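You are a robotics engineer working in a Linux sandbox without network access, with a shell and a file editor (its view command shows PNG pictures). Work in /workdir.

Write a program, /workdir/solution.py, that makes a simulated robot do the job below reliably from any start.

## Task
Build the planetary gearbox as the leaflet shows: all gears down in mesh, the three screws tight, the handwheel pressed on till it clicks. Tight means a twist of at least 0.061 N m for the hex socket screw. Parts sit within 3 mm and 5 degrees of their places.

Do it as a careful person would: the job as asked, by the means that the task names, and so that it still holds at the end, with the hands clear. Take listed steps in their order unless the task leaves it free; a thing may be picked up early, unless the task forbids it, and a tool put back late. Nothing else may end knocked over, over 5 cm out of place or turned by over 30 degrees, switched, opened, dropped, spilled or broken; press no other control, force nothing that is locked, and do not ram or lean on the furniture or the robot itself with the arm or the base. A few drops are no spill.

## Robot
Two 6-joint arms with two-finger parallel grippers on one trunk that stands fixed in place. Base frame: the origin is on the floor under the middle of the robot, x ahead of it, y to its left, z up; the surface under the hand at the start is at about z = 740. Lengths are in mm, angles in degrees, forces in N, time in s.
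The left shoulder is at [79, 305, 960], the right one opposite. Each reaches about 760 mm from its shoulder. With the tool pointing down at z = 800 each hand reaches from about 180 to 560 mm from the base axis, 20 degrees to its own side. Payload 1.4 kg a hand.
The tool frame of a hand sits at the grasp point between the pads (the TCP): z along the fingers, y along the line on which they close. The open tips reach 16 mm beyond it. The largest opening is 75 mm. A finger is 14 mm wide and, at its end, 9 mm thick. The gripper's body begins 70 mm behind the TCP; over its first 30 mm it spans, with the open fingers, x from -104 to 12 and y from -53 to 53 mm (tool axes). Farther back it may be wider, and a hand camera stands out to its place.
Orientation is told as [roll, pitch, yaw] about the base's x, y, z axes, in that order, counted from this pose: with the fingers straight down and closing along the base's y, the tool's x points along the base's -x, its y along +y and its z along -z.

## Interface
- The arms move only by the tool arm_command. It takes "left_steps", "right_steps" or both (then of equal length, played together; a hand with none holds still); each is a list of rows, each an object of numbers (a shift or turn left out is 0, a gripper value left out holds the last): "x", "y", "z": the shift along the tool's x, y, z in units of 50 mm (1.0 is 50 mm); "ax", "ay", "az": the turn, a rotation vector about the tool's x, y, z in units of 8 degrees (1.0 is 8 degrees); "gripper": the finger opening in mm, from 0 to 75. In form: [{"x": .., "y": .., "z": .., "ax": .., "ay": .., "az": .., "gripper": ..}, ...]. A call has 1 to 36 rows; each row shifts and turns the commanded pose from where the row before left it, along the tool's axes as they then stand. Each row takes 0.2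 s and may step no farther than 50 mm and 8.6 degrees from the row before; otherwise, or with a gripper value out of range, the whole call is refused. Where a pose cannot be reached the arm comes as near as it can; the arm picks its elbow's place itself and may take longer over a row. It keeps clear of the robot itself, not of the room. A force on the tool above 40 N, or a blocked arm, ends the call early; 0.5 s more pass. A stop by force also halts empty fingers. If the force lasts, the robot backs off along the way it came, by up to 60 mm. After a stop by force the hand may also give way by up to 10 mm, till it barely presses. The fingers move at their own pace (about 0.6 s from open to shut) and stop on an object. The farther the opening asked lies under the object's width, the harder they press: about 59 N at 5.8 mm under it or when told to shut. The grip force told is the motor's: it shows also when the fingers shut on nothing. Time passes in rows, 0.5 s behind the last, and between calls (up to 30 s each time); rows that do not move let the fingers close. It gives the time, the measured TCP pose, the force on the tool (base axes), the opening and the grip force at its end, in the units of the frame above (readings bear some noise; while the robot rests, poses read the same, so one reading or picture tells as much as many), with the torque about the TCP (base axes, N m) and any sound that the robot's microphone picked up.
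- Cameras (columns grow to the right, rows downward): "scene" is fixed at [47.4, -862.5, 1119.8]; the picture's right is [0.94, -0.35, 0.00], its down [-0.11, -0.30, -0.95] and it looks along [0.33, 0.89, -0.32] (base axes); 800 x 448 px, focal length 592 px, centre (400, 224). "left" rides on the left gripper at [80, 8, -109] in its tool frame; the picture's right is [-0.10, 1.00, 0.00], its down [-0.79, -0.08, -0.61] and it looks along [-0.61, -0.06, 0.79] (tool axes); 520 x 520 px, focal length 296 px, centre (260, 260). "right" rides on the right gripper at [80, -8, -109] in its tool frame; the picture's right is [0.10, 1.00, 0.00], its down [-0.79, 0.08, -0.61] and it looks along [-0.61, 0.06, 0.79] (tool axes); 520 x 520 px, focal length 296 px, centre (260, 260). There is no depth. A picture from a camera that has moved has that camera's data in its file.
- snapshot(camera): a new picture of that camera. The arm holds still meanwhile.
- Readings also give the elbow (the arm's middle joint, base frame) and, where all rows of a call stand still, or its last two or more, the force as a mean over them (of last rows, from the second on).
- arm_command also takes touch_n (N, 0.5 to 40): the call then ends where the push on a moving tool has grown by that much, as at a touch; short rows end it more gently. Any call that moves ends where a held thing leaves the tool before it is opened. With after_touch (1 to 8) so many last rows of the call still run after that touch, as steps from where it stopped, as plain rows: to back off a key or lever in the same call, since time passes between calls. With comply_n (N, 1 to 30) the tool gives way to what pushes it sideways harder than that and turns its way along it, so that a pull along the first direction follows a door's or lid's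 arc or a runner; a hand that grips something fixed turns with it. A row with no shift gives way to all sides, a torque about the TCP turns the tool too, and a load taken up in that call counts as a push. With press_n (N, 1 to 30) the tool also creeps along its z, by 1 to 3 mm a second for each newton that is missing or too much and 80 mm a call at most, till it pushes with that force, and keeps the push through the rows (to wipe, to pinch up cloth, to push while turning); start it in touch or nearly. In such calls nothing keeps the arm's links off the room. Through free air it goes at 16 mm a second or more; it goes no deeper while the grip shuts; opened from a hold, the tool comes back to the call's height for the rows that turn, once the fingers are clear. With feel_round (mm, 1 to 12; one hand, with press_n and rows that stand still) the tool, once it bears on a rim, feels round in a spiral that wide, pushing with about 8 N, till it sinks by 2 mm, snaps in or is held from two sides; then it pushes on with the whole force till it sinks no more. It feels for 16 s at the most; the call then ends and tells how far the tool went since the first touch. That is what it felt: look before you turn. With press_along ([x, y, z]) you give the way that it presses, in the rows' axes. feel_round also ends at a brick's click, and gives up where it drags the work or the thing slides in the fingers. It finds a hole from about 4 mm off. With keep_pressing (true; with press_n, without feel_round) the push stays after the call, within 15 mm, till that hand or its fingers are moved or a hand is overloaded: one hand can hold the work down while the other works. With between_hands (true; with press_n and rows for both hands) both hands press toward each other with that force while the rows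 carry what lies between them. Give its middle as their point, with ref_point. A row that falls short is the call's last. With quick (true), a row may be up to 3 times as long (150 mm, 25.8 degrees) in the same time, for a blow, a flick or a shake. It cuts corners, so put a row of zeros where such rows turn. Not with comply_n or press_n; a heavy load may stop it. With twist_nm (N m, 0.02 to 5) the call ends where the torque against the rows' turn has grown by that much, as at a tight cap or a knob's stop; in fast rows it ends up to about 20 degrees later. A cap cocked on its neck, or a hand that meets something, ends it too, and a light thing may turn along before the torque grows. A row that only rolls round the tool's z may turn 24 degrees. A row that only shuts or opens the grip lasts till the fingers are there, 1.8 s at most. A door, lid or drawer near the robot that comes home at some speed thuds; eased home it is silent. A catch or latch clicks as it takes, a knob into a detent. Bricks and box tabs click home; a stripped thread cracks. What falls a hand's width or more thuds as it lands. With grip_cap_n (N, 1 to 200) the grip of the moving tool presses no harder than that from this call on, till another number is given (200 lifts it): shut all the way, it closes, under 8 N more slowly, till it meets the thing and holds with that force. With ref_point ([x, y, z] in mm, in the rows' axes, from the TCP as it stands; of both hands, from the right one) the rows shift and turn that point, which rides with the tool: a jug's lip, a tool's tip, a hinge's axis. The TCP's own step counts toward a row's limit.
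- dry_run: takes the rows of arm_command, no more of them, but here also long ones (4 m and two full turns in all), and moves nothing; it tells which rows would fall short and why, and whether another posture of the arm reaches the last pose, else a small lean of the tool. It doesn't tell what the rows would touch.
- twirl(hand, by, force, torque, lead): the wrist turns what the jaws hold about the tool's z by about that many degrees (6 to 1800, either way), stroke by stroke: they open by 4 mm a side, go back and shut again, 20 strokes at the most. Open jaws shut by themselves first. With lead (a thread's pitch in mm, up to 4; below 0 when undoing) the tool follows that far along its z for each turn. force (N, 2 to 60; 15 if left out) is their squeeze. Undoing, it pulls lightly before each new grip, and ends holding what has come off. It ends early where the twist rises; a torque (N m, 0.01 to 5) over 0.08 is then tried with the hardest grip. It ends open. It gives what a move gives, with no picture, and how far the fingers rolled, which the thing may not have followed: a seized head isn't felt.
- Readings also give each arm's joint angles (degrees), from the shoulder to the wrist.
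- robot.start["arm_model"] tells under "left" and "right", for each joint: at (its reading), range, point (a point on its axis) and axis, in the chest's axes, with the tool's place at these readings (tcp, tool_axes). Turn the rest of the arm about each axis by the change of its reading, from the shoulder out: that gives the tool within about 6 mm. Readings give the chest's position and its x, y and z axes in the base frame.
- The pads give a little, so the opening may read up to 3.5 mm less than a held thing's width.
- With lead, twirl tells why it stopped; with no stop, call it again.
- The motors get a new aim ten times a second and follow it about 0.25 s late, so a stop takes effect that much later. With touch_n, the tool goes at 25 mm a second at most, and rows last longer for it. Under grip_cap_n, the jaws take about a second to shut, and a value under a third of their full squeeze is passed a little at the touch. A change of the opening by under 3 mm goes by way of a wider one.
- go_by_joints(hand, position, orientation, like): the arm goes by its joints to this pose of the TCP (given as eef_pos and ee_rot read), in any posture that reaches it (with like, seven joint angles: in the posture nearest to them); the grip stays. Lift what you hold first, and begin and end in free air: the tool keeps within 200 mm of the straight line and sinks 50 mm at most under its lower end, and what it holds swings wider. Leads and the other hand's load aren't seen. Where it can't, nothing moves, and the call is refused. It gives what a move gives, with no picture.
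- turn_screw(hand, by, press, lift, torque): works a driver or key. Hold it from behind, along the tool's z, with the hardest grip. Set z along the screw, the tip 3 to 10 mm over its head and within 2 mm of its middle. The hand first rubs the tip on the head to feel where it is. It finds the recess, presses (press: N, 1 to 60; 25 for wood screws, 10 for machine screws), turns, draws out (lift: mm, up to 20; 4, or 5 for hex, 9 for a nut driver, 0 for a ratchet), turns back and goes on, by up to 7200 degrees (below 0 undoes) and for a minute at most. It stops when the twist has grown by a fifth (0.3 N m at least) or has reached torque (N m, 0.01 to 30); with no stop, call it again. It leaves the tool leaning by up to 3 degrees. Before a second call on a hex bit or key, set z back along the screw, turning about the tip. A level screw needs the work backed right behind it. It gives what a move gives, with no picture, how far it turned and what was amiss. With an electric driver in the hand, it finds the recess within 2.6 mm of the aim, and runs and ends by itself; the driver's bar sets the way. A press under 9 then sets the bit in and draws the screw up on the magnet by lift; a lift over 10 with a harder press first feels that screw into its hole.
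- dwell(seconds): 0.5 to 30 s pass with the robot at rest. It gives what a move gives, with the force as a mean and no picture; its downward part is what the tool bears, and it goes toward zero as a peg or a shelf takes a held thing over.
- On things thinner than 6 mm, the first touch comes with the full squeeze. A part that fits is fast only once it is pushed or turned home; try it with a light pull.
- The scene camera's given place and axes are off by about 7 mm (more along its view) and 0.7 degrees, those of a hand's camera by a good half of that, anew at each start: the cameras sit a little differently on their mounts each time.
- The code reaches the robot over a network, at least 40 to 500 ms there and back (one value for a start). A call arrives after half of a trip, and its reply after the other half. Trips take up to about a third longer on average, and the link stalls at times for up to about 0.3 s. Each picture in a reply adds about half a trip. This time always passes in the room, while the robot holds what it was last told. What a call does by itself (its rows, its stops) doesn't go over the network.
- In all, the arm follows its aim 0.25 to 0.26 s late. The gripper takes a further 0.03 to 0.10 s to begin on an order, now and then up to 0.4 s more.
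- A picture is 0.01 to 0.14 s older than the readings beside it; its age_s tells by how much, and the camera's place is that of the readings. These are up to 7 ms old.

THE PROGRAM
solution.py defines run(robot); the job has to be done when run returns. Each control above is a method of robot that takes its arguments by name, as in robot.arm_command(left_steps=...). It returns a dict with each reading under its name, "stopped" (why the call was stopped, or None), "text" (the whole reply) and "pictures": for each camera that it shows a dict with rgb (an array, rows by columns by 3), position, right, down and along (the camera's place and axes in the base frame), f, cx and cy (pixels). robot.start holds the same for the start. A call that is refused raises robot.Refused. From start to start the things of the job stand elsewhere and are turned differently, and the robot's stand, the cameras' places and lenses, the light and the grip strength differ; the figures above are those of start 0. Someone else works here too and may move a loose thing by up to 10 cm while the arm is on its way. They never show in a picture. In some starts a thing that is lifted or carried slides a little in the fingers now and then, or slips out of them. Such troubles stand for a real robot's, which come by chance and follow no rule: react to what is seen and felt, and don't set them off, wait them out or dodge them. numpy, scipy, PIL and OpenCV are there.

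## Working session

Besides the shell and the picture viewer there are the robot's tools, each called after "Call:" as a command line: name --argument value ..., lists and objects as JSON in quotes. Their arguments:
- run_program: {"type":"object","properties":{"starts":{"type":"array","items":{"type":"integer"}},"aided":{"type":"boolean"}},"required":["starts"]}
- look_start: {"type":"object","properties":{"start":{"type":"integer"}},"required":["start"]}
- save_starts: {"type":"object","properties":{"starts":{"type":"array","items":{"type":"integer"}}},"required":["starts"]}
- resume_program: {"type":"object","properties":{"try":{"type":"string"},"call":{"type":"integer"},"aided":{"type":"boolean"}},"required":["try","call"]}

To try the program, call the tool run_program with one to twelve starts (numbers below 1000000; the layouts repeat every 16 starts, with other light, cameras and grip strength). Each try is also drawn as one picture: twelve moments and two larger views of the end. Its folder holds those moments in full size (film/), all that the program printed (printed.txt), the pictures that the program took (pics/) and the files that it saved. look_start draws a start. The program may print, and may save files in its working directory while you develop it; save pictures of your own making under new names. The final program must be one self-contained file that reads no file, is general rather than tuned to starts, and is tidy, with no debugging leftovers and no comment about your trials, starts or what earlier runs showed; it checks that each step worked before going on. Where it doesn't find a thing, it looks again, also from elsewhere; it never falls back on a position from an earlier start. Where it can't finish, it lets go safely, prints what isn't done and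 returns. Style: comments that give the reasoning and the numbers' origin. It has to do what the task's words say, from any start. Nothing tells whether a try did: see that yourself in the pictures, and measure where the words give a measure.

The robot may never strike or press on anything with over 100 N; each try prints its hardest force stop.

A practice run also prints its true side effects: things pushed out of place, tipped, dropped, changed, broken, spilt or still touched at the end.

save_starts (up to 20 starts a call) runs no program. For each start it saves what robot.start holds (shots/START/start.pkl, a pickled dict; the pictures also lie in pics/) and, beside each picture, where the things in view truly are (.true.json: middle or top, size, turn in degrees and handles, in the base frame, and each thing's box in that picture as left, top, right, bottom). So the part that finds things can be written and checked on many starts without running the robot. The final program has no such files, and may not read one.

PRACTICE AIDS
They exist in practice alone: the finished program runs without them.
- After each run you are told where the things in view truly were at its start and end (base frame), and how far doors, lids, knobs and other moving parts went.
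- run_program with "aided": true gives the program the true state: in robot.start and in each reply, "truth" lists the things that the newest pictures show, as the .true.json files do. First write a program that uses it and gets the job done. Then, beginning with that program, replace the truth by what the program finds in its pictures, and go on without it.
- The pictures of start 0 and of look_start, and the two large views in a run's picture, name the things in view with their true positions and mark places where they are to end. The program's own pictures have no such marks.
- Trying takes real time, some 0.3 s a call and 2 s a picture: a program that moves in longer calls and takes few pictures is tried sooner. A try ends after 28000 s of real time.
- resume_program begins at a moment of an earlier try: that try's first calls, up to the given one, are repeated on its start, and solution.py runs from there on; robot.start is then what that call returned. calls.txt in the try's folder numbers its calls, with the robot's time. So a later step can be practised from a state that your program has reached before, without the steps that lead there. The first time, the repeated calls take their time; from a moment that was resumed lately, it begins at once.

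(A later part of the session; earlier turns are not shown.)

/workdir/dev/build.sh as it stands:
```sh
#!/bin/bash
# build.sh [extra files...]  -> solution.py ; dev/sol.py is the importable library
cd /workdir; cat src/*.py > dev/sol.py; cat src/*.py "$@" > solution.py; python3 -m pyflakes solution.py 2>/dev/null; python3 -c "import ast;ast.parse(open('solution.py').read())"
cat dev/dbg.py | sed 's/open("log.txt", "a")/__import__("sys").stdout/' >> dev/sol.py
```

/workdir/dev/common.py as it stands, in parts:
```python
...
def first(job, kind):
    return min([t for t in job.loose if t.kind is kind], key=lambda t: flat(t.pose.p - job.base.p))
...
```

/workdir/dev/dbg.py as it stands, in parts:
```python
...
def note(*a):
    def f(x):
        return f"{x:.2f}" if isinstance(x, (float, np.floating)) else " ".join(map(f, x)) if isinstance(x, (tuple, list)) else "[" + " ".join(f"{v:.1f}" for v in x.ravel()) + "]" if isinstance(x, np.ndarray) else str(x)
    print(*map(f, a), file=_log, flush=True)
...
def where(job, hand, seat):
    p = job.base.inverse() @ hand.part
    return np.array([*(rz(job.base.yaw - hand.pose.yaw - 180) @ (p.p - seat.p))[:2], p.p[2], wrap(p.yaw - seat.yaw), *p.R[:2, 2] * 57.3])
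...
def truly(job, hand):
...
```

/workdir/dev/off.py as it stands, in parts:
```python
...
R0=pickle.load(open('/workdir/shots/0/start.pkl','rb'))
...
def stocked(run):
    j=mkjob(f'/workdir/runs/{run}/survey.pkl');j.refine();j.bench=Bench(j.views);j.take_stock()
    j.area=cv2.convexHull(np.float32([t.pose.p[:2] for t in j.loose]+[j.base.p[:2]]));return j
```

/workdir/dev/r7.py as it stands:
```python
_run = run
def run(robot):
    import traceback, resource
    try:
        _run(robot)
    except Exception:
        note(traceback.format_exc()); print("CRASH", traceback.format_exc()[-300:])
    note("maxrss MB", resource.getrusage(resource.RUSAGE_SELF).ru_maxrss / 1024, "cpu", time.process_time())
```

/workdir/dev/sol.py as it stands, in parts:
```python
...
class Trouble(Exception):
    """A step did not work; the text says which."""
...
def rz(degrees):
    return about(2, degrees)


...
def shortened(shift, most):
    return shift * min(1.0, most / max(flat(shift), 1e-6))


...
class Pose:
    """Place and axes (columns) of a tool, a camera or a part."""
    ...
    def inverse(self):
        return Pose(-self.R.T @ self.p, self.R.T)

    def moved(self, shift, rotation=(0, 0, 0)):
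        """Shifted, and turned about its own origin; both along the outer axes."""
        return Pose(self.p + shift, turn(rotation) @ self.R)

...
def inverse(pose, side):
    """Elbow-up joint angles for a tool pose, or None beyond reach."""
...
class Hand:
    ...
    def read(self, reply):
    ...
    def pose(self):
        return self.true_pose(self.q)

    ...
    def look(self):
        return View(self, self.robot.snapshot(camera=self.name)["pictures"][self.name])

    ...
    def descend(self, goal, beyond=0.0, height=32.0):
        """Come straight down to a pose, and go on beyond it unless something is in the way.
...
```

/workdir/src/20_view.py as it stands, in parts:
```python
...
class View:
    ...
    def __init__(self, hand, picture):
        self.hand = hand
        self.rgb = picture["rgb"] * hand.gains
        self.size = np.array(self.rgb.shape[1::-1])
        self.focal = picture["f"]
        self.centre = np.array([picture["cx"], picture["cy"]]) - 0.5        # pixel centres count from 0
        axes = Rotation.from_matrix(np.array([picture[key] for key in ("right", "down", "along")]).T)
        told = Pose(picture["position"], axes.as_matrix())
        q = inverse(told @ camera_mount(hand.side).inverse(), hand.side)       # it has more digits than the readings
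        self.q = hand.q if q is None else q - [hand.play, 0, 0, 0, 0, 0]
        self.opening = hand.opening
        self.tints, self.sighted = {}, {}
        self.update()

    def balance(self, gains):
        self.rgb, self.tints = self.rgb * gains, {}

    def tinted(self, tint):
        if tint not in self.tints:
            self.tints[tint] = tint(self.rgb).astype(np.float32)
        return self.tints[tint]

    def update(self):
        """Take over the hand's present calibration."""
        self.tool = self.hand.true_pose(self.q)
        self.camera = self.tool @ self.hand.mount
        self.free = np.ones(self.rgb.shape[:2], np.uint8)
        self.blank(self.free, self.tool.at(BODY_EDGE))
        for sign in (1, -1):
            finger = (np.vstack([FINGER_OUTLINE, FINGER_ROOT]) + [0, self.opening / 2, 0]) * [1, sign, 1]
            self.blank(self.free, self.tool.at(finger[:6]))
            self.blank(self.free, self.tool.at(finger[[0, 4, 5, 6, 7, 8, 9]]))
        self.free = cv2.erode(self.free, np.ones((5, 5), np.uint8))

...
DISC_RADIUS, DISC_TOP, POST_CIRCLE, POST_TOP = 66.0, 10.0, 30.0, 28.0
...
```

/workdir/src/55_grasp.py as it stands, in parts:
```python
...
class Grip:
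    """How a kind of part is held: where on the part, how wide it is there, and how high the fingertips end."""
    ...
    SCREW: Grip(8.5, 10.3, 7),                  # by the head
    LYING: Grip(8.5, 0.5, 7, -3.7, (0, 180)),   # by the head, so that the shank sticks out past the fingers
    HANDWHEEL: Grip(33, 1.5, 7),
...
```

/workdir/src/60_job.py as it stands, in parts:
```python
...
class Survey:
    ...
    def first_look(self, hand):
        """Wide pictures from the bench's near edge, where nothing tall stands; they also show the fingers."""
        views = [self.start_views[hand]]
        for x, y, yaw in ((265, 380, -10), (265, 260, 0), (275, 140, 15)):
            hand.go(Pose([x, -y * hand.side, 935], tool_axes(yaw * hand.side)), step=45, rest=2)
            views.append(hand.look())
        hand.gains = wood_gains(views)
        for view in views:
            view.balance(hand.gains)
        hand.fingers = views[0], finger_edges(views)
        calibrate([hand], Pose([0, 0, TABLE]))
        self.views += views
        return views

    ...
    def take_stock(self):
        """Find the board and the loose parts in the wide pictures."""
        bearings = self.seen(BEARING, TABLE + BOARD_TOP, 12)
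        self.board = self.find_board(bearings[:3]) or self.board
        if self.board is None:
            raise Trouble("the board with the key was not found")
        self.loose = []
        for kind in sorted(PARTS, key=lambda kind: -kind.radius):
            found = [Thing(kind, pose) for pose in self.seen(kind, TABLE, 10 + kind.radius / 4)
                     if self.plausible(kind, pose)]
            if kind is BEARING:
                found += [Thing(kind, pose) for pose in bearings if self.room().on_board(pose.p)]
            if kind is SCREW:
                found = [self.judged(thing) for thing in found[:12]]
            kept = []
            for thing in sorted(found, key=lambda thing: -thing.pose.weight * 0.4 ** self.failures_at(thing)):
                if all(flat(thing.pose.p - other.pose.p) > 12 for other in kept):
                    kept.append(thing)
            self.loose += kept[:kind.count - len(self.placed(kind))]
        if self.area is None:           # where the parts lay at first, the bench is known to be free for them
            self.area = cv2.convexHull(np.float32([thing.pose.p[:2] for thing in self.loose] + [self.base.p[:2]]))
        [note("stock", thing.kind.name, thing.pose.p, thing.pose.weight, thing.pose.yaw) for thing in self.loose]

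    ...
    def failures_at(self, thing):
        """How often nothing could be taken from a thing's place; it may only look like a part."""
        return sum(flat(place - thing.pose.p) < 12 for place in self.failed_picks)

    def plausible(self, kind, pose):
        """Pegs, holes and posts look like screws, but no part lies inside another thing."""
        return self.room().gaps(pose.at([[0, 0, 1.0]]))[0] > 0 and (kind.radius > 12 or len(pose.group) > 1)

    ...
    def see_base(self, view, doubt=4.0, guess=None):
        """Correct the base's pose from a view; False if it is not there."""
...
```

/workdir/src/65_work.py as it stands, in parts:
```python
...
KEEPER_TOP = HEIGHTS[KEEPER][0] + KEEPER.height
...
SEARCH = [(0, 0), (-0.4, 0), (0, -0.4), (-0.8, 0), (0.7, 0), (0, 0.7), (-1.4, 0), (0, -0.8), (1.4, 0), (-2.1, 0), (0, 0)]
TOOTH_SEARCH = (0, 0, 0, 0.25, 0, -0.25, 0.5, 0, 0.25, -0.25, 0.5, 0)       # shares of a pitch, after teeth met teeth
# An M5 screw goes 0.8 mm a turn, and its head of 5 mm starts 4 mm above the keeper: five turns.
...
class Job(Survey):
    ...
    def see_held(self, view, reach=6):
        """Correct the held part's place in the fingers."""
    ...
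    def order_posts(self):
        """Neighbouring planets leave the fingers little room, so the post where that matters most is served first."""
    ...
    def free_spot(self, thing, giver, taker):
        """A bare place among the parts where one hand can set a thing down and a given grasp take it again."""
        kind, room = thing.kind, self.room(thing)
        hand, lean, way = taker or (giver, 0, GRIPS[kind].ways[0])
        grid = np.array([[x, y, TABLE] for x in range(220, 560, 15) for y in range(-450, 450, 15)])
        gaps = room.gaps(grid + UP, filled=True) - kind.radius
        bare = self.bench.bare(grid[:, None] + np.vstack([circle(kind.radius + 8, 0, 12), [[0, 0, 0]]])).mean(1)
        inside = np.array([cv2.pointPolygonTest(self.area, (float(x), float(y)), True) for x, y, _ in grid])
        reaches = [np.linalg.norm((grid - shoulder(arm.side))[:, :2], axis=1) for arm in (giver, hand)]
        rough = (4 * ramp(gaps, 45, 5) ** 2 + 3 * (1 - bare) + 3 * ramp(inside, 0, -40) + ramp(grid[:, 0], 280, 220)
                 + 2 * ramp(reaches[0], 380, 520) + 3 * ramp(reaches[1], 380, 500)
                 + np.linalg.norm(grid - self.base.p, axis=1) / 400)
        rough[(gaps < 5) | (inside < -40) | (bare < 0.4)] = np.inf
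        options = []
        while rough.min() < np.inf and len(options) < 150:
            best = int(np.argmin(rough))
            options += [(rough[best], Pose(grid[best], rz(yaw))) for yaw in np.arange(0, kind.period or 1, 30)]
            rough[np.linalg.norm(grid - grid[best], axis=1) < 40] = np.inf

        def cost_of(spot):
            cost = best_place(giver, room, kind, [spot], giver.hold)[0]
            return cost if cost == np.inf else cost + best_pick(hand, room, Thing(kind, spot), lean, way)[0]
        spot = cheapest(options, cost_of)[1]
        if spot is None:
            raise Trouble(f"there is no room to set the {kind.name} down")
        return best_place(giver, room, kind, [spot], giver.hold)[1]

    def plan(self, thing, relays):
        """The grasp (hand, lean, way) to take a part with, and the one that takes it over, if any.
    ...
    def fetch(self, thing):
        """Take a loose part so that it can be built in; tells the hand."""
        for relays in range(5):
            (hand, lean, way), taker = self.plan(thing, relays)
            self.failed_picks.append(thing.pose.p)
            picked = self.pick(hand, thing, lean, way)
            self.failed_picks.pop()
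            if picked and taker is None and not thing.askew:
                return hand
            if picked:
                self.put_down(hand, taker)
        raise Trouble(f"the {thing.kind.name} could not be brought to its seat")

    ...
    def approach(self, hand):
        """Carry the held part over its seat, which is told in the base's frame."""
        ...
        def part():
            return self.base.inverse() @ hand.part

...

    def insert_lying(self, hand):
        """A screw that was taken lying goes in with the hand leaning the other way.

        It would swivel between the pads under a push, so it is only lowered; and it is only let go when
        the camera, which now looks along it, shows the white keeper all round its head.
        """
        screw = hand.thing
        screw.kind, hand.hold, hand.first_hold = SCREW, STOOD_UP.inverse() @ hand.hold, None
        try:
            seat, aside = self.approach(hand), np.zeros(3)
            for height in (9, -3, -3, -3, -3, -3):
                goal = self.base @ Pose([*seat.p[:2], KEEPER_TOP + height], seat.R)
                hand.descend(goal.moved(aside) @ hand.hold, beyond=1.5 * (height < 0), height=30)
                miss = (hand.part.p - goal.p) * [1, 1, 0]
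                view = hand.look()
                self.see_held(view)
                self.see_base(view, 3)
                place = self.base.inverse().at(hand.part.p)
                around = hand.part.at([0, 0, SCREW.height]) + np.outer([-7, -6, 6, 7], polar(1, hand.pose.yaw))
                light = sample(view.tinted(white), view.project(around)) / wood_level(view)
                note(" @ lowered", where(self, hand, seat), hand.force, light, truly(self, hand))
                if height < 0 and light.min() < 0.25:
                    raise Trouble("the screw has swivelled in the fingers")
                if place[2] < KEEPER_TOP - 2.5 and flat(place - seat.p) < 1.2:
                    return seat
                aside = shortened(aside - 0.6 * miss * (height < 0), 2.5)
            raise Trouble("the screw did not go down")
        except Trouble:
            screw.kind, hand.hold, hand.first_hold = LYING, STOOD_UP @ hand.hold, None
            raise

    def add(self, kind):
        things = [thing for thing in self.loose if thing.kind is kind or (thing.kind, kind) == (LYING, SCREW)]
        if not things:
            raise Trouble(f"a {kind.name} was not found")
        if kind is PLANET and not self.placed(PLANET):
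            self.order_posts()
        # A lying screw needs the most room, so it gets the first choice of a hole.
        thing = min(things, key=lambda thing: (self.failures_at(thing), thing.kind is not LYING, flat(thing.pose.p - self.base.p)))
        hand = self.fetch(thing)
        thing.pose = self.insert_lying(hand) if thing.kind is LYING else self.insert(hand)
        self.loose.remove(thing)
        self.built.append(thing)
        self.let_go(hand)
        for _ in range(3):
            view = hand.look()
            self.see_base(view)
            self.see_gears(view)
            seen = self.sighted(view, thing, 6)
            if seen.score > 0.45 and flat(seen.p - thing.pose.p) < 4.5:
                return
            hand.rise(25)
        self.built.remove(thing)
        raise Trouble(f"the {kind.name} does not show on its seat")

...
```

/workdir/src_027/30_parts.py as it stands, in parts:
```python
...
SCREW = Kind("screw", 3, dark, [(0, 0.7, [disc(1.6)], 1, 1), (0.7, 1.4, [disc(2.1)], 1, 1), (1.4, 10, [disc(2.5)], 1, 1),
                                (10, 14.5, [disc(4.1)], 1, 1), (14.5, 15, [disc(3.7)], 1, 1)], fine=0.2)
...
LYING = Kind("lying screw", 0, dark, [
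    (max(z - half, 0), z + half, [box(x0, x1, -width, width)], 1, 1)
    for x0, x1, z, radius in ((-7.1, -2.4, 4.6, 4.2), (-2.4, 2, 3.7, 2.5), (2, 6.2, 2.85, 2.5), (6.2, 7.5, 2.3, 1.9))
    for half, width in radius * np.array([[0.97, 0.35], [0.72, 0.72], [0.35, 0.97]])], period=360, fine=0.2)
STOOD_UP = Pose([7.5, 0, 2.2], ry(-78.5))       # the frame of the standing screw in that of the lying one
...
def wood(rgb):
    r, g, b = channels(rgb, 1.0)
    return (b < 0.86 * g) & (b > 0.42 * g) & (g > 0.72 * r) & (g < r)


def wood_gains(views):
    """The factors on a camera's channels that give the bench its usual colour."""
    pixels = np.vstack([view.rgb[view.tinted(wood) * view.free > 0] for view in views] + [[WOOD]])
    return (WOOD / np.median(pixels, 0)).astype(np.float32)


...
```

View /workdir/view/a.png

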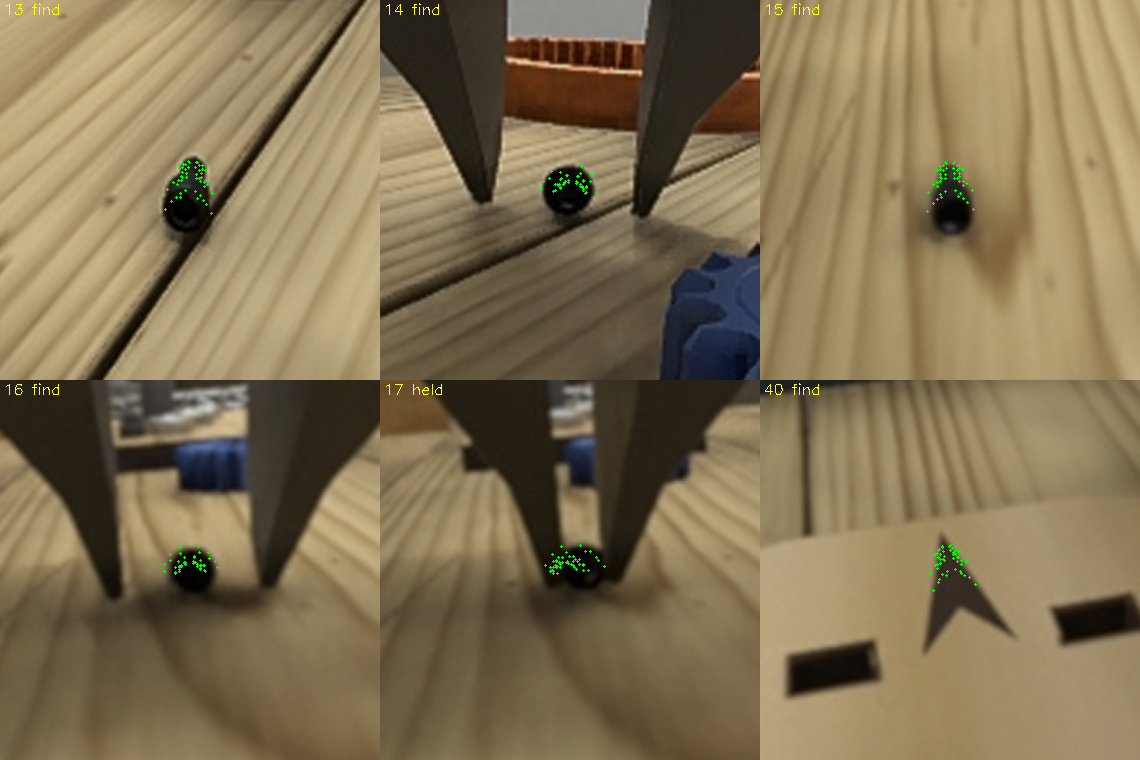

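```bash
cd /workdir; cp -r src src_029; python3 - <<'EOF'
import re
def sub(path, old, new):
    s=open(path).read(); assert s.count(old)==1,(path,old,s.count(old)); open(path,'w').write(s.replace(old,new))
V='src/20_view.py'
sub(V,'''        self.rgb = picture["rgb"] * hand.gains
        self.size = np.array(self.rgb.shape[1::-1])
''','''        self.raw = picture["rgb"]
''')
sub(V,'''        self.tints, self.sighted = {}, {}
        self.update()

    def balance(self, gains):
        self.rgb, self.tints = self.rgb * gains, {}

    def tinted(self, tint):
        if tint not in self.tints:
            self.tints[tint] = tint(self.rgb).astype(np.float32)
        return self.tints[tint]
''','''        self.sighted = {}
        self.update()

    @property
    def rgb(self):
        return self.raw * self.hand.gains

    @lru_cache(maxsize=24)
    def tinted(self, tint):
        return tint(self.rgb).astype(np.float32)
''')
sub(V,'np.ones(self.rgb.shape[:2], np.uint8)','np.ones(self.raw.shape[:2], np.uint8)')
sub('src/30_parts.py','view.rgb[view.tinted(wood) * view.free > 0]','view.rgb[wood(view.rgb) * view.free > 0]')
sub('src/60_job.py','''        for view in views:
            view.balance(hand.gains)
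''','')
sub('src/60_job.py','''key=lambda thing: -thing.pose.weight * 0.4 ** self.failures_at(thing)):''','''key=self.credit, reverse=True):''')
sub('src/60_job.py','''    def plausible(self, kind, pose):''','''    def credit(self, thing):
        """How much speaks for a supposed part. Nobody moves one more than 10 cm from where the parts lay."""
        astray = self.area is not None and self.inside(thing.pose.p) < -120
        return thing.pose.weight * 0.4 ** (self.failures_at(thing) + 3 * astray)

    def inside(self, place):
        """How far a place lies inside the area that the parts took up at first."""
        return cv2.pointPolygonTest(self.area, (float(place[0]), float(place[1])), True)

    def plausible(self, kind, pose):''')
W='src/65_work.py'
sub(W,'''np.array([cv2.pointPolygonTest(self.area, (float(x), float(y)), True) for x, y, _ in grid])''','''np.array([self.inside(place) for place in grid])''')
sub(W,'''            (hand, lean, way), taker = self.plan(thing, relays)
            self.failed_picks.append(thing.pose.p)
''','''            self.failed_picks.append(thing.pose.p)
            (hand, lean, way), taker = self.plan(thing, relays)
''')
s=open(W).read()
a=s.index('    def insert_lying(self, hand):'); b=s.index('    def add(self, kind):')
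s=s[:a]+'''    def insert_lying(self, hand):
        """A screw that was taken lying goes in with the hand leaning the other way.

        It would swivel between the pads under a push, so it is only lowered. The camera now looks along it
        and cannot tell how far it sticks out, so it first feels the keeper's top beside the hole.
        """
        screw = hand.thing
        screw.kind, hand.hold, hand.first_hold = SCREW, STOOD_UP.inverse() @ hand.hold, None

        def lower(shift, z, beyond=1.5):
            """Tells how high the tip has come to rest, and how far from where it was aimed."""
            goal = (self.base @ seat).moved(shift)
            hand.descend(Pose([*goal.p[:2], z], goal.R) @ hand.hold, beyond, height=30)
            landed = hand.part.p
            view = hand.look()
            self.see_held(view) if not beyond else None
            self.see_base(view, 3)
            note(" @ lowered", where(self, hand, seat), landed[2], hand.force, truly(self, hand))
            return landed[2], (landed - goal.p) * [1, 1, 0]
        try:
            seat, aside = self.approach(hand), np.zeros(3)
            top = self.base.p[2] + KEEPER_TOP
            lower(aside, top + 9, 0)
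            top = lower(self.base.R @ seat.p * [1, 1, 0] * -6 / POST_CIRCLE, top - 3)[0]
            for along, across in WIDE_SEARCH:
                z, miss = lower(aside + rz(hand.pose.yaw + 180) @ [along, across, 0], top - 5)
                if z < top - 2:         # the counterbore is 3 mm deep; from there the screw drops into the hole
                    return seat
                top, aside = max(top, z), shortened(aside - shortened(aside + miss, 2.0) / 2, 2.5)
            raise Trouble("the screw did not go down")
        except Trouble:
            screw.kind, hand.hold, hand.first_hold = LYING, STOOD_UP @ hand.hold, None
            raise

'''+s[b:]
s=s.replace('''TOOTH_SEARCH = (0''','''WIDE_SEARCH = [(0, 0), (0, 0), (1.8, 0), (0, 1.8), (-1.8, 0), (0, -1.8), (2, 2), (2, -2), (-2, 2), (-2, -2), (0, 0)]
TOOTH_SEARCH = (0''')
open(W,'w').write(s)
sub('src/55_grasp.py','LYING: Grip(8.5, 0.5, 7, -3.7, (0, 180)),','LYING: Grip(8.5, 0.5, 7, -1.5, (0, 180)),')
EOF
grep -n "\.size\b\|tints" src/*.py dev/off.py dev/dbg.py; cat dev/off.py
```

```text
dev/off.py:12:    v=View.__new__(View);v.hand=H[d['hand']];v.rgb=(d['rgb'] if 'rgb' in d else cv2.imdecode(d['jpg'],1)[...,::-1]).astype(np.float32);v.q=d['q'];v.opening=d['opening'];v.focal=d['focal'];v.centre=d['centre'];v.size=np.array([520,520]);v.tints={};v.sighted={}
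from sol import *
import glob,sys
class FR:
    def __init__(s,r): s.start=r
R0=pickle.load(open('/workdir/shots/0/start.pkl','rb'))
def thaw(state):
    H={}
    for d in state['hands']:
        h=Hand(FR(R0),d['name']);h.offsets=d['offsets'];h.mount=Pose(*d['mount']);H[h.name]=h;h.sightings=[(q,Pose(p,R)) for q,p,R in d["sightings"]];h._f=d["fingers"]
    return H
def mkview(H,d):
    v=View.__new__(View);v.hand=H[d['hand']];v.rgb=(d['rgb'] if 'rgb' in d else cv2.imdecode(d['jpg'],1)[...,::-1]).astype(np.float32);v.q=d['q'];v.opening=d['opening'];v.focal=d['focal'];v.centre=d['centre'];v.size=np.array([520,520]);v.tints={};v.sighted={}
    if 'offsets' in d: v.hand.offsets=d['offsets'];v.hand.mount=Pose(*d['mount'])
    v.update();return v
def load(path):
    S,H,V=_load(path)
    for h in H.values():
        own=[v for v in V if v.hand is h];h.fingers=own[0],h._f
        h.gains=wood_gains(own[:4])
        for v in own: v.balance(h.gains)
    return S,H,V
def _load(path):
    S=pickle.load(open(path,'rb'));H=thaw(S['state']);return S,H,[mkview(H,d) for d in S['views']]
def u8(im): return np.ascontiguousarray(np.clip(im,0,255).astype(np.uint8)[...,::-1])
def show(ims,cols,size=None,out='/workdir/view/a.png'):
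    ims=[cv2.resize(i,(size,size),interpolation=cv2.INTER_CUBIC if size>i.shape[0] else cv2.INTER_AREA) if size else i for i in ims]
    ims=[np.dstack([i]*3) if i.ndim==2 else i for i in ims]
    while len(ims)%cols: ims.append(0*ims[0])
    cv2.imwrite(out,np.vstack([np.hstack(ims[i:i+cols]) for i in range(0,len(ims),cols)]))
def top(im): return np.ascontiguousarray(im.transpose(1,0,2)[::-1,::-1] if im.ndim==3 else im.T[::-1,::-1])
import json
def truth(s):
    T={}
    for f in glob.glob(f'/workdir/shots/{s%16}/pics/*.true.json'):
        d=json.load(open(f));d=d if isinstance(d,list) else d['things']
        for t in d: T[tuple(t['centre'])]=t
    return list(T.values())
def mkjob(path):
    S,H,V=load(path);j=Job(FR(R0));j.hands=[H['right'],H['left']];j.views=V;j.base=Pose(*S['state']['base']);return j

def stocked(run):
    j=mkjob(f'/workdir/runs/{run}/survey.pkl');j.refine();j.bench=Bench(j.views);j.take_stock()
    j.area=cv2.convexHull(np.float32([t.pose.p[:2] for t in j.loose]+[j.base.p[:2]]));return j
```

```bash
cd /workdir; python3 - <<'EOF'
def sub(path, old, new):
    s=open(path).read(); assert s.count(old)==1,(path,old,s.count(old)); open(path,'w').write(s.replace(old,new))
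sub('src/65_work.py','''            self.see_held(view) if not beyond else None
''','''            if not beyond:              # lower down, the dark hole would pass for the screw
                self.see_held(view)
''')
sub('dev/off.py','''v.rgb=(d['rgb'] if 'rgb' in d else cv2.imdecode(d['jpg'],1)[...,::-1]).astype(np.float32)''','''v.raw=(d['rgb'] if 'rgb' in d else cv2.imdecode(d['jpg'],1)[...,::-1].copy())''')
sub('dev/off.py','''        for v in own: v.balance(h.gains)
''','')
EOF
dev/build.sh dev/dbg.py dev/r7.py; cd dev; cat > t70.py <<'EOF'
from off import *
import resource,time,sol
sol.note=lambda *a:0
print(resource.getrusage(0).ru_maxrss/1024, R0['pictures']['left']['rgb'].dtype)
t=time.time();j=stocked(sys.argv[1]);print(resource.getrusage(0).ru_maxrss/1024,time.time()-t,len(j.views))
for t in j.loose: print(t.kind.name,t.pose.p,round(t.pose.weight,2))
t=time.time();j.order_posts();j.plan(j.loose[0],0);print(resource.getrusage(0).ru_maxrss/1024,time.time()-t)
EOF
python3 t70.py 029_start136
```

```text
93.70703125 uint8
189.84375 53.12568736076355 32
ring gear [255.99  19.36 740.  ] 3.13
keeper [437.25 -29.63 740.  ] 3.25
planet [308.28 165.62 740.  ] 3.52
planet [273.6  253.87 740.  ] 2.89
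planet [472.24 101.03 740.  ] 2.85
handwheel [ 199.3  -371.12  740.  ] 3.75
sun gear [ 430.89 -319.47  740.  ] 6.02
bearing [ 342.92 -321.09  752.  ] 3.7
bearing [ 385.63 -340.61  752.  ] 2.08
bearing [ 368.7  -254.06  752.  ] 1.19
screw [310.43 -82.22 740.  ] 0.96
screw [ 464.8  -217.78  740.  ] 0.94
screw [ 448.61 -168.98  740.  ] 0.94
189.84375 0.7639827728271484
```

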